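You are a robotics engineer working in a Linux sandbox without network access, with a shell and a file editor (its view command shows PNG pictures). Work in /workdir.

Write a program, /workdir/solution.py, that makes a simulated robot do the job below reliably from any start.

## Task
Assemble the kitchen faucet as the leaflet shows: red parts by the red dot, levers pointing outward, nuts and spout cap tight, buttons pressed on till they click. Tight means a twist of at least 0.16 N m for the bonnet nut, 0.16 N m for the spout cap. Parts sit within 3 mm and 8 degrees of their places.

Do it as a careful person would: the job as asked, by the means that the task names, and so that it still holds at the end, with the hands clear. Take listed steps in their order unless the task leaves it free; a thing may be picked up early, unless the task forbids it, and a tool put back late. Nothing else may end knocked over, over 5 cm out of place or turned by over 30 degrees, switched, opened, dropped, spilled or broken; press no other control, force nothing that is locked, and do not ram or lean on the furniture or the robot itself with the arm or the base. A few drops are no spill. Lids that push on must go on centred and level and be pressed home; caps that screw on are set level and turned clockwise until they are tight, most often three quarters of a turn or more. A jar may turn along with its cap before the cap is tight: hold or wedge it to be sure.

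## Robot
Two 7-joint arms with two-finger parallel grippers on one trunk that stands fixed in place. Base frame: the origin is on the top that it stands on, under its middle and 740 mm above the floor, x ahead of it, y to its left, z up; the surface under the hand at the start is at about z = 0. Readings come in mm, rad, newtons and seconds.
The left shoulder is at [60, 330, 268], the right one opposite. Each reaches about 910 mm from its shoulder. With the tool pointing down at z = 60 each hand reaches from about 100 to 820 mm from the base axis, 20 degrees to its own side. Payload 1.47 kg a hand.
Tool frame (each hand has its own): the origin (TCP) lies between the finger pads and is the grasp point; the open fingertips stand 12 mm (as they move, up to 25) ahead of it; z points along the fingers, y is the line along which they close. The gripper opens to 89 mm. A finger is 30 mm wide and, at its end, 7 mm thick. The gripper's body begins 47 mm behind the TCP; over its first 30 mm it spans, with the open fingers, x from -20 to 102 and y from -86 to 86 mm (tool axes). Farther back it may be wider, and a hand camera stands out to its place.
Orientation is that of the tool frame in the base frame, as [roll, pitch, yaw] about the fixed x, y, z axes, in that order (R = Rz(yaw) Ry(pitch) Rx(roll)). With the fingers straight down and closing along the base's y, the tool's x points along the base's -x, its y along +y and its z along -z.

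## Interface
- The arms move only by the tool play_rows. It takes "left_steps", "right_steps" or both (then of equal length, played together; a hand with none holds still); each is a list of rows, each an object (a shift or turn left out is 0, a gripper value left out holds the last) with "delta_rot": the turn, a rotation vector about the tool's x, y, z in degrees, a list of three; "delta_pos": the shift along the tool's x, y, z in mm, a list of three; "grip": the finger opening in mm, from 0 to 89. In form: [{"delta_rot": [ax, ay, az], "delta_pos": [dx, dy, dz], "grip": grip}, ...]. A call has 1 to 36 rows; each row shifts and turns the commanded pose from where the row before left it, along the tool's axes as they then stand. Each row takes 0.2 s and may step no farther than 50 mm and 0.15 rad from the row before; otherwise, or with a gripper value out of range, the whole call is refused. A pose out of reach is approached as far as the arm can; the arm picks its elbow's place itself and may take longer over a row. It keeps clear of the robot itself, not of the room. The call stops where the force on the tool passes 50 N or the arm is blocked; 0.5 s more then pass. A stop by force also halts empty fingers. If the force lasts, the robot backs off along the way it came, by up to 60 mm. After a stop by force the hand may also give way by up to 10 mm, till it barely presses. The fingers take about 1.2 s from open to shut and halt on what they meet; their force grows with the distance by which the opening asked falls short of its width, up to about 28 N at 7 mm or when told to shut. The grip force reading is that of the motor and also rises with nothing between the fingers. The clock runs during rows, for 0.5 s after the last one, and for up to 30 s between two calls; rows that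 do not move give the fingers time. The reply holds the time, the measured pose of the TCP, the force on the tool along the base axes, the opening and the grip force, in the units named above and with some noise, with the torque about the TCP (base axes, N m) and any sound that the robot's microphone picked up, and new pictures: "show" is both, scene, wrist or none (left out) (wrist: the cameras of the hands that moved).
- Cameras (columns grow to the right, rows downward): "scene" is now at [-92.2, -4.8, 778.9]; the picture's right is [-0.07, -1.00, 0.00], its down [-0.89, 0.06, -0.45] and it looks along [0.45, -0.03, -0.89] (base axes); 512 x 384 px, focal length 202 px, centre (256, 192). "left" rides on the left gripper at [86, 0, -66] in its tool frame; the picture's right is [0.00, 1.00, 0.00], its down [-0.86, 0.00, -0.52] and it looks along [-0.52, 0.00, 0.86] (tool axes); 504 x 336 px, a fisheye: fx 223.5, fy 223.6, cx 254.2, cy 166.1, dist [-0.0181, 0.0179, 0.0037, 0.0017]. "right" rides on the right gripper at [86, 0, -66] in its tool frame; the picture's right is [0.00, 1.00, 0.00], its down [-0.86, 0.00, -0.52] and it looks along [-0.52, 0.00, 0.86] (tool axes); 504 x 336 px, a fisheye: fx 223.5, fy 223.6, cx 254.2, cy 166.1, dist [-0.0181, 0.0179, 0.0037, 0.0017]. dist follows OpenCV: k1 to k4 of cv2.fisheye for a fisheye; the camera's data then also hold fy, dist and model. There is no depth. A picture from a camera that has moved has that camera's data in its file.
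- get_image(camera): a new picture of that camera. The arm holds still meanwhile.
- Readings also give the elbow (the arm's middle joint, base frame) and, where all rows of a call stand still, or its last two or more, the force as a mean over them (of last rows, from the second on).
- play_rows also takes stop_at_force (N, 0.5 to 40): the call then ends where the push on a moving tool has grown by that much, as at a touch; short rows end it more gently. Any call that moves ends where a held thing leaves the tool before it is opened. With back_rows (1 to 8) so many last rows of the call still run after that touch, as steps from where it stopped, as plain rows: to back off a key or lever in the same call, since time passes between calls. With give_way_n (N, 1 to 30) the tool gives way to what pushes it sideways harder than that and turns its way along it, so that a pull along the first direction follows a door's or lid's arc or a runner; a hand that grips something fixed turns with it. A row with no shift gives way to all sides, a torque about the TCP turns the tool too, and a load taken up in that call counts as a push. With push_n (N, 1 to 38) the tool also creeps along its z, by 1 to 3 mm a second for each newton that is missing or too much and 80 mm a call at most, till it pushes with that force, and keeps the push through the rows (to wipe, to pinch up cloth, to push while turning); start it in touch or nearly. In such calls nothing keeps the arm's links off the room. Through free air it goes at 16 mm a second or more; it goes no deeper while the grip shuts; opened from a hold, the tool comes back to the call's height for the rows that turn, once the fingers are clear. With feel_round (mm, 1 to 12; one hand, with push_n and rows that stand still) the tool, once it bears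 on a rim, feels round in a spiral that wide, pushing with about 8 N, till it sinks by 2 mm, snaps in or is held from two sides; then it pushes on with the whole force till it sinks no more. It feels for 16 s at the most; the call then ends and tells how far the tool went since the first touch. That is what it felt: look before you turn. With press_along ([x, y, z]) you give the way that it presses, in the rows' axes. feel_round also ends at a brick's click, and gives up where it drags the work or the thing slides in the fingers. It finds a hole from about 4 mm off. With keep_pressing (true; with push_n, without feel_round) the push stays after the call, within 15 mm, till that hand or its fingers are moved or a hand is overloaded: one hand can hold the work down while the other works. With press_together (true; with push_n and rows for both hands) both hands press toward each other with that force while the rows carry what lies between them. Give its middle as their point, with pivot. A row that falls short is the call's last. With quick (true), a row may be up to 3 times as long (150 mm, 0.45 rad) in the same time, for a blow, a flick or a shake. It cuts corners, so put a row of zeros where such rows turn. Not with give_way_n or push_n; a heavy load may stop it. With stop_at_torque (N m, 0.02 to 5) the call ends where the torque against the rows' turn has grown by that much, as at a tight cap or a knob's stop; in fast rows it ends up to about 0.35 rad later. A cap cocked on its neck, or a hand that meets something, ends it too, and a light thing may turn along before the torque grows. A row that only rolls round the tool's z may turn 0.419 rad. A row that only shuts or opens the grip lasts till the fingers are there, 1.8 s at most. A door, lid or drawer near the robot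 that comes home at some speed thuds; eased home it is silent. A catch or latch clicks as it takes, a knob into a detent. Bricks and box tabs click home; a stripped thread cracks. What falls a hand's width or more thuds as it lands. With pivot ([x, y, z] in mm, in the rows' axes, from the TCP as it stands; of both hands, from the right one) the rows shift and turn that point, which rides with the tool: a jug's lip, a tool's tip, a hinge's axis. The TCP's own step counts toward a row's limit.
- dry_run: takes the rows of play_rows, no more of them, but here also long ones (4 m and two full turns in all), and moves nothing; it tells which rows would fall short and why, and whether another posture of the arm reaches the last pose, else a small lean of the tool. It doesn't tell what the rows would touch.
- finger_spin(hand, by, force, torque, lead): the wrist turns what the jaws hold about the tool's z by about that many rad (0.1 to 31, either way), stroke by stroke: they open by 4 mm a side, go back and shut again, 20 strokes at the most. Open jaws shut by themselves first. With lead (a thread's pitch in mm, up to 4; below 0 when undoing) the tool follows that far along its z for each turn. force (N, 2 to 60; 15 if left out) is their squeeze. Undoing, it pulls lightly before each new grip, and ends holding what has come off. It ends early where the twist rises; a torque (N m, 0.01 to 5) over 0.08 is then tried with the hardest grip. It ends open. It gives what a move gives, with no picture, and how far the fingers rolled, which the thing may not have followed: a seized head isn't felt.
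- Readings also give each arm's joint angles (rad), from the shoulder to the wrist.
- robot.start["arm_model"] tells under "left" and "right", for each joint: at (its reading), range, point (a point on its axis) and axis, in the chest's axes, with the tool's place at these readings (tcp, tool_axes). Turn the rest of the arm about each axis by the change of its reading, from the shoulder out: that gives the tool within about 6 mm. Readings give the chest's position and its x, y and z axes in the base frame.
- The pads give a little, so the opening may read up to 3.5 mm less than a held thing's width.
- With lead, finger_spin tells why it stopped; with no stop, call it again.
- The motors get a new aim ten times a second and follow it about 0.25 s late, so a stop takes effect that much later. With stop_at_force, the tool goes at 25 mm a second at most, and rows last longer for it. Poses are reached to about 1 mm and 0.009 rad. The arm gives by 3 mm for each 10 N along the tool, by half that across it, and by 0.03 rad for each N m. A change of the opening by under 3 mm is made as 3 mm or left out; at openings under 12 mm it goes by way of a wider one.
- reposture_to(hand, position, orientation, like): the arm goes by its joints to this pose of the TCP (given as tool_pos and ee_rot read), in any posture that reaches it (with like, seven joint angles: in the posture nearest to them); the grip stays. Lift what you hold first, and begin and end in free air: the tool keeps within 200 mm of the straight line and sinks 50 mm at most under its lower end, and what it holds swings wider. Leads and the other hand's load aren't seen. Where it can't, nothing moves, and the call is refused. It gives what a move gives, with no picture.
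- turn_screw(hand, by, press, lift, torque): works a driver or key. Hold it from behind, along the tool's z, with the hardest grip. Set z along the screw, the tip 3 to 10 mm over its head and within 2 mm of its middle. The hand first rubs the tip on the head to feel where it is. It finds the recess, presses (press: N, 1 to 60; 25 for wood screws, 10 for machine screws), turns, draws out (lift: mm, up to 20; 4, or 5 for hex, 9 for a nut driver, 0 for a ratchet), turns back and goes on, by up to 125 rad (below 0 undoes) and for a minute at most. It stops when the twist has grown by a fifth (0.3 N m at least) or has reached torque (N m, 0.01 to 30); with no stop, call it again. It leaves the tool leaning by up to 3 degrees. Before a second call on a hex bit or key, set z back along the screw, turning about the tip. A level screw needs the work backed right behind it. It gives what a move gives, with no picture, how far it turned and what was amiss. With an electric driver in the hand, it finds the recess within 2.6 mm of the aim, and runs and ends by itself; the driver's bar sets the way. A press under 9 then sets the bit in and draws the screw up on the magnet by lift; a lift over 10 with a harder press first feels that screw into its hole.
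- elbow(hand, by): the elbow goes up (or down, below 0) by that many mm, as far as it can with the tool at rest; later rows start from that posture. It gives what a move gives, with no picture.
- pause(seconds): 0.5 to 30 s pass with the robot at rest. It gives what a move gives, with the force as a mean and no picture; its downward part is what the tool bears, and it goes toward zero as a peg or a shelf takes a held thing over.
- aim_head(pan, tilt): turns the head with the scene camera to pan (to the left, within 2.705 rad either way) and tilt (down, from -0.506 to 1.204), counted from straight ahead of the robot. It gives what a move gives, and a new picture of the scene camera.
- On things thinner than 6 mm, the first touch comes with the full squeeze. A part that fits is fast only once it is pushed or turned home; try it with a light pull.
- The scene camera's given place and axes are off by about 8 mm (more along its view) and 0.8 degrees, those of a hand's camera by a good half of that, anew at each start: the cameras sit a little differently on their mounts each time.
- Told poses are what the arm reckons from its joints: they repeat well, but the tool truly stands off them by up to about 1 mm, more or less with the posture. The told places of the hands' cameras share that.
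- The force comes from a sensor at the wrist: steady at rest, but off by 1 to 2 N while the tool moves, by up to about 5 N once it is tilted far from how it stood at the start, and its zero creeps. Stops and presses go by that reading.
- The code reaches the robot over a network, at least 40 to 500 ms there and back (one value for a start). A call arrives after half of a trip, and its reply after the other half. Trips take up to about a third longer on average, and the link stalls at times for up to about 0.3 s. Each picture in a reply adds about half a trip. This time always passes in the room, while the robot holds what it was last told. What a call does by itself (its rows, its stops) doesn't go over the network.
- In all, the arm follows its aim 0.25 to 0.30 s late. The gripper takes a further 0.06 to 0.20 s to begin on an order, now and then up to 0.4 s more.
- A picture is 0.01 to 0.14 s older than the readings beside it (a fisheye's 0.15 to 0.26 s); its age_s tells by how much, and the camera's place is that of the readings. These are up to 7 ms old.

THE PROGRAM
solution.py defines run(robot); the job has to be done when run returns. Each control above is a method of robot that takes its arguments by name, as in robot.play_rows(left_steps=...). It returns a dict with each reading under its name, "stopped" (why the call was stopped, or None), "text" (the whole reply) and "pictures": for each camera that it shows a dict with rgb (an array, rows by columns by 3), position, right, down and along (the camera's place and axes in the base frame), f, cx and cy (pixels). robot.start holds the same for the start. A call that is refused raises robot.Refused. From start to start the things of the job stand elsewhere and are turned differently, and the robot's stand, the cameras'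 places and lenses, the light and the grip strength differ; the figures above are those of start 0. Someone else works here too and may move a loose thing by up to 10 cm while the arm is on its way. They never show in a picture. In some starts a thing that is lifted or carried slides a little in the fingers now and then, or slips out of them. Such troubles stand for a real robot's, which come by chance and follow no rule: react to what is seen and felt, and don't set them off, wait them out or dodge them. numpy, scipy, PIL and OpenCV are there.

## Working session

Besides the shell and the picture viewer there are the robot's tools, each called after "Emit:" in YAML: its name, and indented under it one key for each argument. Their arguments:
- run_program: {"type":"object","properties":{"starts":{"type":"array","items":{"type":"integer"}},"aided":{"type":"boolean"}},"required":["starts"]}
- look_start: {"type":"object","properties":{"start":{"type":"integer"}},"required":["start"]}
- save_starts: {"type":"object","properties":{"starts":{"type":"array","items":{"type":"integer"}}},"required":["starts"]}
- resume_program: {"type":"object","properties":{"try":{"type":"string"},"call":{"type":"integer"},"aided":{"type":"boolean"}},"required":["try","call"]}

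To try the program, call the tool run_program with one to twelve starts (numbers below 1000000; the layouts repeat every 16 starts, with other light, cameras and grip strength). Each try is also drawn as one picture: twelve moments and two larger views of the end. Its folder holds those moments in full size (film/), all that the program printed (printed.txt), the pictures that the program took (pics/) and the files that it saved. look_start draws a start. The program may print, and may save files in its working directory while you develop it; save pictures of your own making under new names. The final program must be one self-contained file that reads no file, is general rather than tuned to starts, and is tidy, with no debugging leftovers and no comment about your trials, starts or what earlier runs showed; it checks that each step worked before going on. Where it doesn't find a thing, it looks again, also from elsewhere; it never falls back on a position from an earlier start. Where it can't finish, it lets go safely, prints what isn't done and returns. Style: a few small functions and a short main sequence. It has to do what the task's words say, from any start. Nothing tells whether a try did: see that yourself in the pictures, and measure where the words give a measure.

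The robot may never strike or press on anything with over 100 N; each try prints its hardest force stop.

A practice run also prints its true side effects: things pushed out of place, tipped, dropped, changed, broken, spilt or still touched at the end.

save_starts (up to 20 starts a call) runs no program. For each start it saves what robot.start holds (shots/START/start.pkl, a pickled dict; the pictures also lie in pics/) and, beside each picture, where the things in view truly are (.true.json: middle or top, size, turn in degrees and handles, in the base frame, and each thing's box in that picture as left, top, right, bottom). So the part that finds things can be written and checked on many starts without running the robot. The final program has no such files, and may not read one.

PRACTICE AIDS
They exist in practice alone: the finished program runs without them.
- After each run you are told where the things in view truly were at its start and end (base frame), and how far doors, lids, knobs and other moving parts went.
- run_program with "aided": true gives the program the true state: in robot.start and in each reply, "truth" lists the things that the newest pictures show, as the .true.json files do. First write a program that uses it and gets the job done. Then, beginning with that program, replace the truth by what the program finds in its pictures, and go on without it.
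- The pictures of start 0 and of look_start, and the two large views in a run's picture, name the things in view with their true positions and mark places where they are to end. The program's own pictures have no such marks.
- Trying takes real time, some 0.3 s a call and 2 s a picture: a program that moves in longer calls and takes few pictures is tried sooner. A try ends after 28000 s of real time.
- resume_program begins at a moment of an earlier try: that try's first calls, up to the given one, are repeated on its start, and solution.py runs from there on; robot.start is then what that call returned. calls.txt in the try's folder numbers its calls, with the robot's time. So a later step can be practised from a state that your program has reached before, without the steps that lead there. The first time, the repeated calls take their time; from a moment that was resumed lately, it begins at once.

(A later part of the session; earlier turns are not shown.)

```bash
cd /workdir/dev; cat p3_*.py p4_*.py
```

```text
# ---------------------------------------------------------------- the things of the job

SOCKET_Y = 102.0
KEY = np.array([(1, 0.87), (0.63, 1.24)] * 4)[[0, 1, 1, 0] * 2] * np.sign(polygon(8))


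def patch(colour, radius, z, **form):
    """A flat mark, or the mouth of a hole, on a level face."""
    return loft(colour, [(radius, z), (radius, z + 0.02), (0, z + 0.02)], **form)


def pillar(colour, radius, z0, z1, **form):
    """A rod that grows out of another face."""
    return loft(colour, [(radius + 0.3, z0), (radius, z0), (radius, z1), (0, z1)], **form)


def sleeve(colour, inner, outer, z0, z1):
    return loft(colour, [(inner, z0 + 1), (inner, z0), (outer, z0), (outer, z1), (inner, z1), (inner, z0 + 1)])


def cartridge(colour):
    return Shape(loft(colour, [(0, 0), (6.2, 0), (7.5, 2.5), (7.5, 21)], section=KEY),
                 rod('brass', 12.1, 21, 23.7), pillar(colour, 6.9, 23.7, 36),
                 rod('brass', 3.9, 36, 51, section=SQUARE), rod('brass', 2.6, 51, 60))


def button(colour):
    return Shape(loft(colour, [(0, 0), (10.5, 0), (10.5, 11.3), (6, 12.5), (0, 13)]))


def valve_seat(side, colour):
    at = shift(0, side * SOCKET_Y)
    return (pillar('brass', 13.4, 62.3, 83.6, at=at), patch('', 7.85, 83.6, section=KEY, at=at),
            patch(colour, 4.6, 62.3, at=shift(-16, side * 61.2)))


FAUCET = Shape(box('', -55, 55, -160, 160, 30, 46.4), *(box('', -55, 55, y, y + 24, 0, 30) for y in (-160, 136)),
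               loft('', [(28, 47.5), (27.7, 47.5), (27.7, 61.3), (26.7, 62.3), (0, 62.3)], slot=102.4),
               loft('brass', [(13.65, 62.3), (13.35, 62.3), (13.35, 125.8), (7.7, 125.8), (7.7, 70), (0, 70)]),
               *valve_seat(1, 'red'), *valve_seat(-1, 'blue'), spacing=3)
RACK = Shape(box('brass', -22, 22, -85, 85, 0, 15.8), patch('', 6.4, 15.8),
             *(patch('', 10.5, 15.8, at=shift(0, y)) for y in (-58, 58)), spacing=4)
STAND = Shape(box('brass', -35, 35, -35, 35, 0, 10.5), box('brass', -35, 15, -165, -35, 0, 10.5),
              pillar('brass', 11.3, 10.5, 47.3), box('brass', -35, -9, -161, -136, 10.5, 60), spacing=4)
LEAFLET = Shape(box('white', 0, 0.5, -210, 210, 0, 297, at=shift(z=3.5) @ turn(y=30)), spacing=6)
TRUNK = Shape(rod('', 50, 0, 12), rod('', 38, 12, 80), box('', -100, 72, -27, 27, 80, 108),
              box('', -32, 14, -17, 17, 0, 450, at=shift(z=108) @ turn(y=-4)),
              *(loft('', [(66, 0), (66, 12), (46, 12), (46, 190), (62, 230), (62, 330), (0, 330)], at=shift(60, y))
                for y in (-330, 330)), spacing=7)


def resting(shape, R, floor=0.0):
    """The pose in which shape, turned by R, lies on the floor around the origin."""
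    points = apply(R, shape.points)
    return shift(*-(points.min(0) + points.max(0))[:2] / 2, floor - points[:, 2].min()) @ R


def turned(rests, period, step):
    return [turn(z=yaw) @ rest for rest in rests for yaw in np.arange(0, period or 1, step)]


class Kind:
    """A kind of part.

    width, band: the fingers take it that wide, between these heights, closing along its y turned by one of yaws.
    period: it looks the same after that turn about its axis (0: it is round).
    heights: of its foot on the faucet: seated, where the fit gets close, and clear of all that it slides over.
    least: the merit and the tint from which on it counts as seen.
    """

    def __init__(self, name, shape, width, band, heights, least, period=0, yaws=range(0, 360, 15), pitches=(0,)):
        self.name, self.shape, self.width, self.band, self.least = name, shape, width, band, least
        self.period, self.yaws = period, yaws
        self.seated, self.gate, self.clear = heights
        step = 250 / norm(shape.points[:, :2] - shape.middle[:2], axis=1).max()
        self.upright = turned([resting(shape, turn(y=pitch), 10 * (i == 0 < len(pitches) - 1))
                               for i, pitch in enumerate(pitches)], period, step)
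        sides = [turn(x=roll) @ turn(y=pitches[-1]) for roll in (78, 90, 102, -78, -90, -102)[:3 + 3 * (period == 360)]]
        self.fallen = (turned([resting(shape, R) for R in sides], 360, min(step, 10))
                       + turned([resting(shape, turn(x=180) @ turn(y=pitches[-1]))], period, step))


CARTRIDGES = {colour: Kind(colour + ' cartridge', cartridge(colour), 7.8, (37.5, 51), (62.8, 83.6, 102), (0.27, 0.12),
                           period=180, yaws=range(0, 360, 90)) for colour in ('red', 'blue')}
BUTTONS = {colour: Kind(colour + ' button', button(colour), 21, (2, 11.3), (119.5, 123, 141), (0.6, 0.6))
           for colour in ('red', 'blue')}
NUT = Kind('nut', Shape(rod('brass', 17.05, 0, 15.1, section=HEXAGON), patch('', 8.1, 15.1), patch('', 13.5, 0, at=turn(x=180))),
           34.1, (2.5, 15.1), (79.5, 88, 136), (0.52, 0.55), period=60, yaws=range(30, 360, 60))
BELL = Kind('bell', Shape(loft('steel', [(23, 30), (24.5, 0), (25.7, 0), (24.6, 20), (23.7, 33), (18, 38), (15, 39.9),
                                         (7.5, 39.9), (7.5, 36), (0, 36)])),
            49.4, (15, 33), (62.3, 88, 136), (0.48, 0.75))
DIVERTER = Kind('diverter', Shape(loft('white', [(0, 0), (4.6, 0), (6.05, 2.5), (6.05, 18), (9.5, 18), (9.5, 27), (0, 27)])),
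                19, (19.3, 27), (108.3, 125.8, 143), (0.62, 0.5))
RING = Kind('ring', Shape(sleeve('white', 14.85, 21.7, 0, 9.1)), 43.4, (2, 9.1), (62.3, 125.8, 150), (0.68, 0.55))
SPOUT = Kind('spout', Shape(sleeve('steel', 13.85, 20.2, 0, 41.2),
                            loft('steel', [(8.9, 19), (8.9, 155)], at=shift(z=8.5) @ turn(y=64.8)),
                            rod('steel', 11.85, 51.3, 84.2, at=shift(150)), rod('', 8.9, 48.9, 51.3, at=shift(150)), spacing=3),
             40.4, (33.3, 41.2), (71.5, 125.8, 150), (0.5, 0.5), period=360, yaws=(90, 270), pitches=(0, 0, 8, 15, 24, 20))
CAP = Kind('cap', Shape(loft('steel', [(0, 0), (20, 0), (19.3, 29.3), (12, 31.2), (0, 32)])),
           40, (8, 29), (116, 125.8, 150), (0.55, 0.75))
LEVER = Kind('lever', Shape(rod('steel', 12.8, 0, 15.6), patch('', 4.1, 15.6, section=SQUARE), box('steel', 11, 65, -5.8, 5.8, 4.5, 11.5)),
             26, (2, 15.6), (102.2, 123, 141), (0.53, 0.7), period=360)
# ---------------------------------------------------------------- finding things


class Overhead:
    """The edges of many pictures, laid onto level planes over a patch of the table."""
    CELL, RISE, LEVELS, RAYS = 2.0, 4.0, 33, 200

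    def __init__(self, views, low, high, blind=()):
        self.low, size = np.array(low), np.int32((np.subtract(high, low)) / self.CELL)
        total = np.zeros((self.LEVELS, size[1], size[0], 3), np.float32)
        rays = np.dstack([*np.meshgrid(*[np.arange(-300, 301) / self.RAYS] * 2), -np.ones((601, 601))])
        for view in views:
            eye = view.camera[:3, 3]
            uv = view.project(shift(*eye), rays)
            weight = view.covers(uv) * (sample(view.mask(blind), uv) == 0) / norm(rays, axis=2) ** 3
            layer = np.float32(np.dstack([grain_of(slope_of(sample(view.rgb, uv))), np.ones((601, 601))]) * weight[..., None])
            for level, plane in enumerate(total):
                zoom = self.RAYS / max(eye[2] - level * self.RISE, 30)
                warp = np.c_[np.eye(2) * zoom * self.CELL, (self.low - eye[:2]) * zoom + 300]
                plane += cv2.warpAffine(layer, warp, size, flags=cv2.INTER_LINEAR | cv2.WARP_INVERSE_MAP)
        self.grain = np.array([np.int8(125 * np.array([a, b]) / (weight + 0.15)) for a, b, weight in map(cv2.split, total)])

    def match(self, shape, rest, count=120):
        """How well shape, turned as in rest, fits at each cell."""
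        edges = shape.outline(inv(rest)[:3] @ [20, 30, 3000, 1])
        point, along = apply(rest, edges[:, 0]), edges[:, 1] @ rest[:3, :3].T
        keep = np.flatnonzero((abs(along[:, 2]) < 0.9) & (point[:, 2] < self.RISE * (self.LEVELS - 1)))
        keep = keep[::len(keep) // count + 1]
        score = np.zeros(self.grain.shape[2:], np.float32)
        rows, columns = score.shape
        cells = np.int32(np.round(point[keep] / [self.CELL, self.CELL, self.RISE]))
        for (i, j, level), angle in zip(cells, 2 * np.arctan2(along[keep, 1], along[keep, 0])):
            a, b = self.grain[max(level, 0), :, max(j, 0):rows + j, max(i, 0):columns + i]
            score[max(-j, 0):rows - j, max(-i, 0):columns - i] -= cv2.addWeighted(a, np.cos(angle), b, np.sin(angle), 0, dtype=cv2.CV_32F)
        return score / (125 * len(keep))

    def peaks(self, shape, rests, count):
        """The best few places for shape, as (score, pose)."""
        best, which = np.zeros(self.grain.shape[2:], np.float32), np.zeros(self.grain.shape[2:], int)
        for index, rest in enumerate(rests):
            score = self.match(shape, rest)
            which[score > best] = index
            best = np.maximum(best, score)
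        cells = np.argwhere((best == cv2.dilate(best, np.ones((13, 13)))) & (best > 0.05))
        cells = sorted(map(tuple, cells), key=lambda cell: -best[cell])[:count]
        return [(best[c], shift(*self.low + np.multiply(c[::-1], self.CELL)) @ rests[which[c]]) for c in cells]


def nearest_views(views, point, count):
    """The closest views in which the fingers leave the point free."""
    free = [v for v in views if v.covers(v.project(shift(*point), np.zeros((1, 3))))[0]
            and not hidden(v.camera[:3, 3], point[None], v.fingers)[0]]
    return sorted(free, key=lambda v: norm(v.camera[:3, 3] - point))[:count]


def merit(shape, T, views, others=()):
    """How well the outline of shape at T shows in the views: 1 at best, about 0 by chance."""
    marks = np.concatenate([[]] + [agreement(v, T, v.outline(shape, T, others)).ravel() for v in views])
    return marks.sum() / (len(marks) + 10)


def hues(rgb):
    """Which of the colours, given relative to the table's grey, count as each named colour."""
    warm, yellow = -np.diff(np.log(rgb + 0.15)).T
    plain = (abs(warm) < 0.22) & (abs(yellow) < 0.28)
    return {'red': warm > 0.42, 'blue': yellow < -0.15, 'steel': plain, 'white': plain & (rgb.min(1) > 1.25),
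            'brass': (yellow > 0.22) & (warm < 0.7) | (rgb.min(1) > 2.2)}


def tint(shape, T, views, others=()):
    """The share of the shape's faces that show in their own colour, for the colour that shows least."""
    middle = shape.faces.mean(1)
    normal = unit(np.cross(shape.faces[:, 1] - shape.faces[:, 0], shape.faces[:, 2] - shape.faces[:, 0]))
    seen, right = np.zeros((2, len(middle)))
    for view in views:
        eye = (inv(T) @ view.camera)[:3, 3]
        uv, size = view.project(T, middle), shape.area * (normal * unit(eye - middle)).sum(1)
        cover = np.concatenate([shape.faces] + [apply(inv(T), f) for f in (view.fingers, *others)])
        size *= (size > 0) * view.covers(uv) * ~hidden(eye, middle + 0.2 * normal, cover)
        seen += size
        for colour, shows in hues(sample(view.rgb, uv) / view.grey).items():
            right += size * shows * (shape.colours == colour)
    return min(right[shape.colours == c].sum() / (seen[shape.colours == c].sum() + 1)
               for c in set(shape.colours) - {''})


def calibrate(views, faucet):
    """Corrects the views' camera mounts by the faucet's looks; returns the faucet's pose."""
    views = [view for view in views if len(view.outline(FAUCET, faucet)) > 150]
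    mounts = list({id(view.mount): view.mount for view in views}.values())

    def correction(x, mount):
        index = 3 + 6 * [m is mount for m in mounts].index(True)
        return twist(x[index:index + 6] * [3, 3, 3, 0.5, 0.5, 0.5])

    def placed(x):
        return faucet @ shift(*3 * x[:2]) @ turn(z=x[2])

    def pose_in(x, view):
        return view.camera @ inv(view.camera @ correction(x, view.mount)) @ placed(x)

    x = adjust(FAUCET, views, pose_in, 3 + 6 * len(mounts), reaches=(5, 4, 3, 2, 1.5))
    for mount in mounts:
        mount[:] = mount @ correction(x, mount)
    return placed(x)
```

```bash
cd /workdir/dev; cat p5_*.py p6_*.py
```

```text
# ---------------------------------------------------------------- the arms

DOWN = turn(y=180)


class Trouble(Exception):
    """A step did not go as it should."""


def line(a, b, step=40.0):
    """Poses on the straight way from a to b."""
    move = untwist(inv(a) @ b)
    count = int(max(norm(move[:3]) / step, norm(move[3:]) / min(step / 2, 8))) + 1
    return [a @ twist(move * (i + 1) / count) for i in range(count)]


class Arm:
    def __init__(self, robot, side):
        self.robot, self.side, self.outward = robot, side, 1 if side == 'left' else -1
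        self.base = shift(60, 330 * self.outward)
        self.mount, self.bias = np.eye(4), np.zeros(3)
        self.read(robot.start)

    def read(self, reply):
        """Takes in a reply. The camera's data tell the pose more exactly than the tool's reading does."""
        self.reply, self.gap = reply, reply[self.side + '_finger_gap']
        place = np.array(reply[self.side + '_tool_pos'])
        if self.side in reply['pictures']:
            self.view = View(reply['pictures'][self.side], self.mount, self.gap)
            self.bias = self.view.tool[:3, 3] - place
        self.pose = shift(*place + self.bias)
        self.pose[:3, :3] = Rotation.from_euler('xyz', reply[self.side + '_ee_rot']).as_matrix()

    def call(self, name, **options):
        self.read(getattr(self.robot, name)(**options))
        return not self.reply['stopped']

    def rows(self, poses, **more):
        moves = [untwist(inv(a) @ b).tolist() for a, b in zip([self.pose] + poses, poses)]
        return [dict(delta_pos=move[:3], delta_rot=move[3:], **more) for move in moves]

    def play(self, poses, grip=None, **options):
        """Goes through the poses; tells whether nothing stopped the arm."""
        rows = self.rows(poses) if grip is None else self.rows(poses, grip=float(grip))
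        return all(self.call('play_rows', **{self.side + '_steps': rows[i:i + 36]}, **options)
                   for i in range(0, len(rows), 36))

    def reaches(self, poses):
        rows = self.rows(poses[::-(len(poses) // 36 + 1)][::-1])
        return 'every row is in reach' in self.robot.dry_run(**{self.side + '_steps': rows})['text']

    def move(self, goal, step=40.0, **options):
        return self.play(line(self.pose, goal, step), **options)

    def grip(self, opening):
        self.play([self.pose], grip=min(opening, 89))

    def look(self):
        self.play([self.pose], show='wrist')
        return self.view

    def miss(self, goal):
        return norm(goal[:3, 3] - self.pose[:3, 3])

    def polar(self, T):
        """A tool pose about the shoulder: bearing, radius, height, lean (two numbers) and the wrist's roll."""
        place = T[:3, 3] - self.base[:3, 3]
        R = turn(z=-heading(place)) @ T
        lean = unit(np.cross([0, 0, -1], R[:3, 2])) * lean_of(-R[:3, 2])
        roll = heading((turn(*-lean) @ R @ DOWN)[:, 0]) % 360
        return np.array([heading(place), norm(place[:2]), place[2], lean[0], lean[1], roll])

    def unpolar(self, bearing, radius, height, lean_x, lean_y, roll):
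        return self.base @ turn(z=bearing) @ shift(radius, 0, height) @ turn(lean_x, lean_y) @ turn(z=roll) @ DOWN

    def arc(self, a, b, step=40.0):
        """Poses from a, near the present pose, to b: round the shoulder, and within the wrist's range."""
        a, b = self.polar(a), self.polar(b)
        a[5] += 360 * round((180 + self.outward * np.degrees(self.reply[self.side + '_joint angles'][6]) - a[5]) / 360)
        d = b - a
        length = norm([np.radians(d[0]) * max(a[1], b[1]), d[1], d[2]])
        angle = abs(d[0] + d[5]) + norm(d[3:5]) + np.radians(max(norm(a[3:5]), norm(b[3:5]))) * abs(d[0])
        count = int(max(length / step, angle / min(step / 2, 8))) + 1
        return [self.unpolar(*a + d * (i + 1) / count) for i in range(count)]

    def strain(self, T):
        """How awkward a tool pose is for this arm: 0 at best, infinite if it is surely out of reach."""
        _, _, _, lean_x, lean_y, roll = self.polar(T)
        wrist = place_of(T, [0, 0, -230]) - self.base[:3, 3]
        radius, lean = norm(wrist[:2]), np.hypot(lean_x, lean_y)
        apart = norm(wrist[:2] + [0, 2 * self.base[1, 3]])
        if abs(roll - 180) > 145 or not 180 < radius < 690 or lean > 62 or abs(heading(wrist)) > 115 or apart < 215:
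            return np.inf
        return (max(0, 260 - radius) / 8 + max(0, radius - 520) / 30 + ((roll - 180) / 90) ** 2 + lean / 10
                + max(0, -self.outward * heading(wrist) - 60) / 10 + max(0, 320 - apart) / 10)


# ---------------------------------------------------------------- room for the hand


def hand_boxes(gap, load=None):
    """Boxes (lowest corner, highest corner) that enclose the hand, and the points of its load, in the tool frame."""
    y, tip = gap / 2, fingertip(gap)
    finger = [((-15.5, y, tip - 8), (15.5, y + 7.5, tip)), ((-17, y, tip - 45), (17, y + 13, tip - 8)),
              ((-18, y, -36), (18, y + 30, -19)), ((-20, y, -85), (20, 56 + 0.36 * gap, -32))]
    boxes = finger + [((a[0], -b[1], a[2]), (b[0], -a[1], b[2])) for a, b in finger]
    boxes += [((-22, -52, -75), (22, 52, -47)), ((-37, -52, -165), (37, 52, -70)), ((-48, -48, -300), (48, 48, -160)),
              ((72, -15, -102), (111, 15, -64)), ((30, -10, -130), (90, 10, -85)), ((-57, -16, -124), (-30, 16, -78))]
    return np.array(boxes + ([] if load is None else [(load.min(0), load.max(0))]))


def lowest(T, boxes):
    """The height of the lowest corner of the boxes, with the tool at T."""
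    return (boxes * T[2, :3]).min(1).sum(1).min() + T[2, 3]


def clearance(T, boxes, points):
    """The distance from the boxes, with the tool at T, to the nearest point; 30 at most."""
    local = apply(inv(T), points)
    local = local[((local > boxes[:, 0].min(0) - 30) & (local < boxes[:, 1].max(0) + 30)).all(1), None]
    return norm(np.maximum(np.maximum(boxes[:, 0] - local, local - boxes[:, 1]), 0), axis=2).min(initial=30)


def route(arm, goal, boxes, points):
    """The lowest way up, across and down to the goal that keeps off the points; None if there is none."""
    ends = [clearance(T, boxes, points) for T in (arm.pose, goal)]
    refusals = 0
    for height in np.arange(max(arm.pose[2, 3], goal[2, 3]), 480, 25):
        a, b = (shift(z=height - T[2, 3]) @ T for T in (arm.pose, goal))
        legs = zip((line(arm.pose, a, 15), arm.arc(a, b, 15), line(b, goal, 15)),
                   (min(ends[0], 10) - 2, 15, min(ends[1], 10) - 2), (-9, 45, -9))
        if all(lowest(T, boxes) > floor and clearance(T, boxes, points) >= room for leg, room, floor in legs for T in leg):
            way = line(arm.pose, a) + [a] + arm.arc(a, b) + [b] + line(b, goal)
            if arm.reaches(way):
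                return way
            refusals += 1
            if refusals == 3:
                break
    return None
# ---------------------------------------------------------------- the bench: what stands where

LOOKOUTS = (330, -55), (480, -30), (300, -5), (440, 5), (480, 35), (320, 35), (350, 62)
TABLE = (-20, -720), (720, 720)


class Thing:
    def __init__(self, shape, pose, kind=None):
        self.shape, self.pose, self.kind = shape, pose, kind

    @property
    def middle(self):
        return place_of(self.pose, self.shape.middle)


class Bench:
    def __init__(self, robot):
        self.arms = Arm(robot, 'right'), Arm(robot, 'left')
        self.trunk, self.faucet = Thing(TRUNK, np.eye(4)), None
        self.fixtures, self.parts, self.views = [], [], []

    def things(self, *but):
        return [t for t in (self.trunk, self.faucet, *self.fixtures, *self.parts) if t and t not in but]

    def points(self, *but):
        return np.concatenate([apply(t.pose, t.shape.points) for t in self.things(*but)])

    def faces(self, near, *but):
        """The triangles of the things that may hide what lies at a point."""
        return [apply(t.pose, t.shape.faces) for t in self.things(*but)
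                if norm(apply(t.pose, t.shape.points)[:, :2] - near[:2], axis=1).min() < 150]

    def travel(self, arm, goal, opening=None, load=None, but=()):
        """Takes the hand to the goal with the other arm out of the way; tells whether there was a way."""
        self.clear_way_for(arm)
        way = route(arm, goal, hand_boxes(max(arm.gap, opening or 0), load), self.points(*but))
        if way and not (arm.play(way, grip=opening) and arm.miss(goal) < 15):
            raise Trouble(f'the {arm.side} arm did not get there: {arm.reply["stopped"]}')
        return bool(way)

    def clear_way_for(self, arm):
        self.park(self.arms[arm is self.arms[0]])

    def park(self, arm):
        goal = arm.unpolar(85 * arm.outward, 370, 340, 0, 0, 180)
        if arm.miss(goal) > 30:
            way = route(arm, goal, hand_boxes(arm.gap), self.points())
            arm.play(way or line(arm.pose, shift(z=60) @ arm.pose) + arm.arc(shift(z=60) @ arm.pose, goal))

    def survey(self):
        """Pictures of the whole table, from above."""
        self.views = []
        for arm in self.arms:
            for radius, bearing in LOOKOUTS:
                eye = arm.base @ turn(z=-arm.outward * bearing) @ shift(radius, 0, 350) @ turn(z=180) @ turn(y=20)
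                if self.travel(arm, eye @ DOWN @ shift(*-MOUNT[:3, 3]), opening=89):
                    self.views.append(arm.look())

    def best_fit(self, shape, overhead, rests, spread, least, tries=8):
        """The pose of shape that the views bear out best, apart from the known things; None if none is good."""
        taken, found = cKDTree(self.points(*self.fixtures)), []
        for _, T in overhead.peaks(shape, rests, 40):
            if tries and np.mean(taken.query(apply(T, shape.points[::7]))[0] < 4) < 0.2:
                tries, middle = tries - 1, place_of(T, shape.middle)
                others = self.faces(middle)
                views = nearest_views(self.views, middle, 5)
                T = refine(shape, T, views, spread, others=others, reaches=(4, 3, 2, 1.5))
                found.append((merit(shape, T, views, others), tint(shape, T, views, others), T))
        good = [f for f in found if f[0] > least[0] and f[1] > least[1]]
        return max(good, key=lambda f: f[0])[2] if good else None

    def find_faucet(self):
        """Finds the faucet, and by it how the cameras truly sit on the hands."""
        rests = [turn(z=yaw) for yaw in range(-90, 90, 3)]
        T = Overhead(self.views, *TABLE).peaks(FAUCET, rests, 1)[0][1]
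        T = calibrate(self.views, T)
        if merit(FAUCET, T, nearest_views(self.views, T[:3, 3], 5)) < 0.45:
            raise Trouble('the faucet is not to be seen')
        self.faucet = Thing(FAUCET, T)

    def find_fixtures(self):
        self.fixtures = []
        overhead = Overhead(self.views, *TABLE, blind=self.faces(self.faucet.middle))
        for shape in LEAFLET, RACK, STAND:
            rests = [turn(z=yaw) for yaw in range(-44, 45, 2)]
            T = self.best_fit(shape, overhead, rests, [3, 3, 0, 0, 0, 2], (0.4, 0.3), tries=5)
            if T is not None:
                self.fixtures.append(Thing(shape, T))

    def study_faucet(self):
        """Looks at the faucet closely, from all sides and with each hand, to calibrate the cameras finely."""
        for arm in self.arms[::-1]:
            for roll, y in (60, 50), (140, -50), (220, 50), (300, -50):
                bearing, radius = arm.polar(self.faucet.pose @ shift(0, y))[:2]
                if self.travel(arm, arm.unpolar(bearing, radius, 175, 0, 0, roll), opening=89):
                    self.views.append(arm.look())
        self.faucet.pose = calibrate(self.views, self.faucet.pose)

    def find_parts(self, kinds):
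        """Finds a loose part for each of the kinds, as far as they show."""
        self.parts = []
        blind = [apply(t.pose, t.shape.faces) for t in self.things() if t.shape not in (RACK, STAND)]
        overhead = Overhead(self.views, *TABLE, blind=blind)
        missing = sorted(kinds, key=lambda kind: (kind in CARTRIDGES.values(), kind is CAP, -kind.least[0]))
        for fallen in False, True:
            for kind in list(missing):
                free = fallen or kind is SPOUT
                spread = [3, 3, 3, 6, 6, 4] if free else [2, 2, 0, 0, 0, 4 * bool(kind.period)]
                least = np.multiply(kind.least, 0.7 if fallen else 1)
                T = self.best_fit(kind.shape, overhead, kind.fallen if fallen else kind.upright, spread, least)
                if T is not None:
                    self.parts.append(Thing(kind.shape, T, kind))
                    missing.remove(kind)
```

```bash
cd /workdir/dev; cat p7_*.py p8_*.py
```

```text
# ---------------------------------------------------------------- taking a part


def grips(kind, yaw, lean):
    """Tool poses in the part's frame that hold it by its band, each with a cost; the firmest first."""
    (low, high), slant = kind.band, np.sin(np.radians(lean))
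    found = []
    for aside, height in product(range(-12, 13, 3), low + np.arange(0, 13, 2.0 if lean else 13)):
        contact = min(high - height, (14.5 - aside * np.sign(lean)) / (abs(slant) + 1e-9))
        grip = shift(z=height) @ turn(z=yaw) @ turn(y=lean) @ DOWN @ shift(-aside, 0, -fingertip(kind.width))
        if contact >= 3.5:
            found.append((abs(aside) / (6 if lean else 2) + max(0, 7 - contact) + drop(kind, grip), grip))
    return sorted(found, key=lambda f: f[0])


def drop(kind, grip):
    """From what height a part that is held like that has to be let go to stand it up."""
    return max(0, 1.5 - lowest(grip, hand_boxes(kind.width)))


def hover(tool, kind):
    """The pose behind a grasp from which the hand looks at the part and goes in."""
    tip = place_of(tool, [0, 0, fingertip(kind.width)])
    return tool @ shift(z=-max(45, 70 - tip[2]))


def room_for(part, grip, points):
    """The opening with which the fingers can go in, and the room that they have; None if they cannot."""
    kind, tool, found = part.kind, part.pose @ grip, []
    if lowest(tool, hand_boxes(kind.width)) < 1 or clearance(grip, hand_boxes(kind.width + 4), kind.shape.points) < 0.2:
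        return None
    for opening in kind.width + 18, kind.width + 9:
        boxes = hand_boxes(opening)
        if clearance(grip, boxes, kind.shape.points) > 0.2:
            room = min(clearance(T, boxes, points) for T in [tool] + line(tool, hover(tool, kind), 20))
            found.append((min(room, (opening - kind.width) / 2), opening))
    return max(found) if found and max(found)[0] > 1.5 else None


def seatings(kind, seat):
    """The poses in which a part of that kind sits right."""
    return [seat @ turn(z=yaw) for yaw in range(0, 360, kind.period or 15)]


def grasps(bench, part, seat, leans):
    """Ways to take the part, the best first: (arm, tool pose in the part's frame, opening)."""
    kind, found = part.kind, []
    points = bench.points(part)
    points = points[norm(points - part.middle, axis=1) < 400]
    faces = np.concatenate([kind.shape.faces[:0], *bench.faces(part.middle, part)])
    for yaw, lean in product(kind.yaws, leans):
        options = grips(kind, yaw, lean)
        strains = [arm.strain(part.pose @ options[0][1]) if options else np.inf for arm in bench.arms]
        fitting = ((cost, grip, room_for(part, grip, points)) for cost, grip in options if min(strains) < np.inf)
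        for _, (cost, grip, (room, opening)) in zip(range(3), (f for f in fitting if f[2])):
            eye = (hover(part.pose @ grip, kind) @ MOUNT)[:3, 3]
            cost += 1.5 * max(0, 7 - room) + 8 * hidden(eye, apply(part.pose, kind.shape.points[::20]), faces).mean()
            for arm, strain in zip(bench.arms, strains):
                later = 0 if lean else min(arm.strain(T @ grip) for T in seatings(kind, seat)[::1 if kind.period else 3])
                found.append((cost + strain + min(later, 20), arm, grip, opening))
    return [f[1:] for f in sorted(found, key=lambda f: f[0]) if f[0] < np.inf]


def approach(bench, part, seat):
    """Brings an open hand over the part, square to it if that can be done."""
    for leans in (0,), (-15, 15, -25, 25, -35, 35, -45, 45, -55, 55):
        refused = []
        for arm, grip, opening in grasps(bench, part, seat, leans):
            tool = part.pose @ grip
            over = hover(tool, part.kind)
            if len(refused) > 30 or any(a is arm and np.allclose(T[:3, :3], grip[:3, :3]) for a, T in refused):
                continue
            bench.clear_way_for(arm)
            if arm.reaches(arm.arc(arm.pose, shift(z=80) @ over) + [over, tool]) and bench.travel(arm, over, opening):
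                return arm, grip
            refused.append((arm, grip))
    raise Trouble(f'no way to take the {part.kind.name}')


def sight(bench, arm, part):
    """Looks at the part from close by, and corrects its pose; tells whether it was about where it was thought to be."""
    kind, view, others = part.kind, arm.look(), bench.faces(part.middle, part)
    if kind is SPOUT or lean_of(part.pose[:3, 2]) > 3:
        views = [view] + nearest_views(bench.views, part.middle, 4)
        T = refine(kind.shape, part.pose, views, [2, 2, 2, 3, 3, 2], others=others)
    else:
        T = seek(kind.shape, part.pose, [view], [3, 3, 0, 0, 0, 4 * (kind.period in (60, 360))], others=others)
    if kind in CARTRIDGES.values():
        yaws = np.arange(0, 180, 10)
        wave = [merit(kind.shape, T @ turn(z=yaw), [view], others) for yaw in yaws] @ np.exp(4j * np.radians(yaws))
        T = T @ turn(z=np.angle(wave, deg=True) / 4)
    if merit(kind.shape, T, [view], others) < 0.55 * kind.least[0] or tint(kind.shape, T, [view], others) < 0.7 * kind.least[1]:
        raise Trouble(f'the {kind.name} is not where it was')
    change, part.pose = untwist(inv(part.pose) @ T), T
    bench.views.append(view)
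    return norm(change[:3]) < 5 and norm(change[3:]) < 10


def close_on(arm, kind):
    """Shuts the fingers; where they catch a part with flats by its corners, tries again a little further round."""
    start, way = arm.pose, np.sign(arm.polar(arm.pose)[5] - 180)
    arm.grip(0)
    for angle in (22, -22, 45) if kind.period in (60, 180) else ():
        if kind.width + 1 < arm.gap < kind.width * 1.15 + 4:
            arm.grip(kind.width + 14)
            arm.move(start @ turn(z=way * angle))
            arm.grip(0)
    if not -3.5 < arm.gap - kind.width < 1.5:
        raise Trouble(f'the fingers have no proper hold on the {kind.name}')


def take(bench, part, seat):
    """Picks the part up; returns the arm, and the part's pose in the tool frame."""
    for _ in range(3):
        arm, grip = approach(bench, part, seat)
        if sight(bench, arm, part):
            break
    tool = part.pose @ grip
    arm.move(hover(tool, part.kind) @ shift(z=12))
    for _ in range(3):
        if arm.miss(tool) > 1.5:
            arm.move(tool, 5, stop_at_force=8)
    if arm.miss(tool) > 3:
        raise Trouble(f'the fingers did not get round the {part.kind.name}: {arm.reply["stopped"]}')
    off = (inv(arm.pose) @ tool)[:3, 3]
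    close_on(arm, part.kind)
    bench.parts.remove(part)
    arm.move(hover(arm.pose, part.kind), 15)
    held = shift(off[0], 0, off[2]) @ inv(grip)
    if part.kind.period == 180:
        view = arm.look()
        held = max((held, held @ turn(z=90)), key=lambda T: merit(part.shape, view.tool @ T, [view]))
    return arm, held


def check_hold(arm, kind, held, view):
    """The part's pose in the tool frame, as a picture shows it; it may have slid."""
    if abs(arm.gap - kind.width) > 4:
        raise Trouble(f'the {kind.name} has slipped out')
    T, yaw = view.tool @ held, 1.5 * (kind is LEVER)
    steady = refine(kind.shape, T, [view], [0.8, 0.2, 0.2, 0, 0.5, yaw], view.tool, reaches=(2.5, 2, 1.5))
    slid = seek(kind.shape, T, [view], [5, 0, 5, 0, 6, yaw], view.tool)
    merits = merit(kind.shape, steady, [view]), merit(kind.shape, slid, [view])
    return inv(view.tool) @ (slid if merits[1] > merits[0] + 0.07 else steady)


def put_down(bench, arm, kind, held):
    """Stands the held part on a free spot within easy reach."""
    load, points, found = apply(held, kind.shape.points), bench.points(), []
    boxes = hand_boxes(kind.width + 12, load)
    for radius, bearing, yaw in product((280, 350, 420), range(-60, 61, 12), range(0, 360, 30)):
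        pose = arm.base @ turn(z=bearing) @ shift(radius) @ turn(z=yaw) @ kind.upright[-1]
        tool = pose @ inv(held)
        tool[2, 3] += max(0, 1.5 - lowest(tool, hand_boxes(kind.width)))
        regrip = min(arm.strain(pose @ turn(z=y) @ DOWN) for y in kind.yaws[::1 if kind.period else 6])
        if abs(apply(pose, kind.shape.points)[:, 1] - bench.faucet.pose[1, 3]).max() < 600:
            found.append((arm.strain(tool) + regrip + arm.miss(tool) / 100, tool))
    for cost, tool in sorted(found, key=lambda f: f[0]):
        over = shift(z=50) @ tool
        if cost < np.inf and clearance(tool, boxes, points) > 28 and bench.travel(arm, over, load=load):
            arm.move(shift(z=-2) @ tool, 3, stop_at_force=5)
            pose = arm.pose @ held
            pose[2, 3] -= apply(pose, kind.shape.points)[:, 2].min()
            arm.grip(kind.width + 12)
            arm.move(hover(arm.pose, kind), 15)
            bench.parts.append(Thing(kind.shape, pose, kind))
            return bench.parts[-1]
    raise Trouble(f'no room to put the {kind.name} down')


def fetch(bench, kind, seat):
    """Gets a part of that kind squarely into a hand, by way of a free spot if it has to be taken at a slant."""
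    parts = [part for part in bench.parts if part.kind is kind]
    if not parts:
        raise Trouble(f'no {kind.name} is to be seen')
    part = min(parts, key=lambda part: norm(part.middle - seat[:3, 3]))
    for _ in range(3):
        arm, held = take(bench, part, seat)
        held = check_hold(arm, kind, held, arm.look())
        if lean_of(-held[:3, 2]) < 10:
            return arm, held
        part = put_down(bench, arm, kind, held)
    raise Trouble(f'the {kind.name} cannot be taken squarely')
# ---------------------------------------------------------------- fitting a part

TWIST = 0.24
PITCH = 1.6


def aim(bench, arm, kind, seat, held):
    """Lines the held part up over its seat by sight; returns the tool's pose at the seat, and the hold."""
    for _ in range(4):
        view = arm.look()
        held = check_hold(arm, kind, held, view)
        cover = [apply(view.tool @ held, kind.shape.faces)]
        faucet = refine(bench.faucet.shape, bench.faucet.pose, [view], [1.5, 1.5, 0.7, 0, 0, 0.2], others=cover)
        goal = faucet @ seat @ inv(held)
        over = shift(z=kind.clear - kind.seated) @ goal
        error = untwist(inv(arm.pose) @ over)
        if norm(error[:2]) < 0.6 and norm(error[3:]) < 1:
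            break
        arm.move(over)
    return goal, held


def lower(arm, kind, goal):
    """Lets the part down onto its seat, feeling for the way in where it catches; tells whether it got there."""
    short = 4.5 * (kind is RING)
    gate, end = shift(z=kind.gate - kind.seated + 4) @ goal, shift(z=short or -2.5) @ goal
    if arm.move(gate, 5, stop_at_force=6):
        arm.move(end, 2.5, stop_at_force=6)
    for _ in range(2):
        if arm.pose[2, 3] - goal[2, 3] > short + 2.2:
            arm.play([arm.pose] * 3, push_n=8, feel_round=4)
    return arm.pose[2, 3] - goal[2, 3] <= short + 2.2


def insert(bench, arm, kind, seat, held):
    """Carries the held part to the faucet and sets it in its seat; returns the seat as it was taken, and the hold."""
    def effort(T):
        tool = bench.faucet.pose @ T @ inv(held)
        return abs(arm.polar(tool)[5] - 290) / 5 + arm.strain(tool) if kind in (NUT, CAP) else arm.strain(tool)

    load, points = apply(held, kind.shape.points), bench.points(bench.faucet)
    for seat in sorted(seatings(kind, seat), key=effort):
        tool = bench.faucet.pose @ seat @ inv(held)
        if (effort(seat) < np.inf and clearance(tool, hand_boxes(kind.width + 12), points) > 8
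                and bench.travel(arm, shift(z=kind.clear - kind.seated) @ tool, load=load)):
            break
    else:
        raise Trouble(f'no way to bring the {kind.name} to its seat')
    for _ in range(3):
        goal, held = aim(bench, arm, kind, seat, held)
        if lower(arm, kind, goal):
            return seat, held
        arm.move(shift(z=kind.clear - kind.seated + goal[2, 3] - arm.pose[2, 3]) @ arm.pose, 10)
    raise Trouble(f'the {kind.name} does not go in')


def roll(arm, axis, angle, lead=0.0, **options):
    """Turns the hand about its own axis, clockwise from above, following a thread of that lead."""
    count = int(abs(angle) / 23.5) + 1
    step = shift(z=lead * angle / 360 / count) @ turn(z=angle / count)
    return arm.play([arm.pose @ np.linalg.matrix_power(step, i + 1) for i in range(count)], **options)


def screw(arm, kind, axis):
    """Runs the nut or cap down its thread in long strokes, then tightens it to TWIST."""
    def centre():
        arm.move(shift(*axis[:2], arm.pose[2, 3]) @ turn(z=heading(-arm.pose[:3, 0])) @ DOWN)

    if norm(arm.pose[:2, 3] - axis[:2]) > 2 or lean_of(-arm.pose[:3, 2]) > 2:
        arm.grip(kind.width + 14)
        centre()
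        close_on(arm, kind)
    left = 990
    while left > 0:
        stroke = min(left, arm.polar(arm.pose)[5] - 45)
        left = left - stroke if roll(arm, axis, stroke, PITCH, stop_at_torque=0.1) else 0
        arm.grip(kind.width + 14)
        roll(arm, axis, -60 * ((315 - arm.polar(arm.pose)[5]) // 60))
        centre()
        close_on(arm, kind)
    for _ in range(4):
        arm.call('finger_spin', hand=arm.side, by=4.0, force=60, torque=TWIST, lead=PITCH)
        if 'rose to the torque' in (arm.reply['stopped'] or ''):
            return
    raise Trouble(f'the {kind.name} does not get tight')


def click(arm, kind, goal):
    """Lets the button go and presses it home with the shut fingertips."""
    above = shift(*goal[:2, 3], goal[2, 3] + 21 - kind.band[0]) @ turn(z=heading(-arm.pose[:3, 0])) @ DOWN
    arm.grip(kind.width + 14)
    arm.move(above)
    arm.grip(0)
    for force in 30, 40:
        arm.move(shift(z=-24) @ above, 1, stop_at_force=force)
        if 'snap' in arm.reply['text']:
            return
        arm.move(above)
    raise Trouble(f'the {kind.name} does not click')


def inspect(bench, arm, kind, seat):
    """Lets go, rises, and makes sure by sight that the part is in its seat."""
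    opening = max(arm.gap, kind.width + 12) if arm.gap > 3 else 0
    arm.grip(opening)
    arm.move(shift(z=max(30, kind.clear + 30 - arm.pose[2, 3])) @ arm.pose, 15)
    arm.grip(70)
    view = arm.look()
    faucet = refine(bench.faucet.shape, bench.faucet.pose, [view], [1.5, 1.5, 0.7, 0, 0, 0.2])
    others = [apply(faucet, bench.faucet.shape.faces)]
    spread = [0.4, 0.4, 4, 0, 0, {60: 15, 360: 5}.get(kind.period, 0)]
    T = seek(kind.shape, faucet @ seat, [view], spread, others=others)
    return inv(faucet) @ T, merit(kind.shape, T, [view], others)


def fit(bench, kind, seat):
    arm, held = fetch(bench, kind, bench.faucet.pose @ seat)
    seat, held = insert(bench, arm, kind, seat, held)
    if kind in (NUT, CAP):
        screw(arm, kind, (arm.pose @ held)[:3, 3])
        seat = shift(z=-4.5) @ seat
    if kind in BUTTONS.values():
        click(arm, kind, arm.pose @ shift(*held[:2, 3]))
        seat = shift(z=-1) @ seat
    found, score = inspect(bench, arm, kind, seat)
    bench.faucet.shape = bench.faucet.shape.joined(kind.shape, seat @ turn(z=untwist(inv(seat) @ found)[5]))


def steps():
    """The leaflet's steps: each part's kind, and its seat in the faucet's frame."""
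    hot, cold, post = shift(0, SOCKET_Y), shift(0, -SOCKET_Y), np.eye(4)
    order = [(CARTRIDGES['red'], hot), (CARTRIDGES['blue'], cold), (NUT, hot), (NUT, cold), (BELL, hot), (BELL, cold),
             (DIVERTER, post), (RING, post), (SPOUT, turn(z=183.5)), (CAP, post),
             (LEVER, hot @ turn(z=90)), (LEVER, cold @ turn(z=-90)), (BUTTONS['red'], hot), (BUTTONS['blue'], cold)]
    return [(kind, shift(z=kind.seated) @ seat) for kind, seat in order]


def assemble(bench, todo):
    troubles = 0
    while todo and troubles < 3:
        try:
            fit(bench, *todo[0])
            print('fitted:', todo.pop(0)[0].name)
        except Trouble as trouble:
            print(trouble)
            troubles += 1
            for arm in bench.arms:
                arm.grip(min(arm.gap + 15, 89))
                arm.move(arm.pose @ shift(z=-40), 15)
            bench.survey()
            bench.find_fixtures()
            bench.find_parts([kind for kind, _ in todo])
    for arm in bench.arms:
        bench.park(arm)


def run(robot):
    bench, todo = Bench(robot), steps()
    bench.survey()
    bench.find_faucet()
    bench.find_fixtures()
    bench.study_faucet()
    bench.find_parts([kind for kind, _ in todo])
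    assemble(bench, todo)
```

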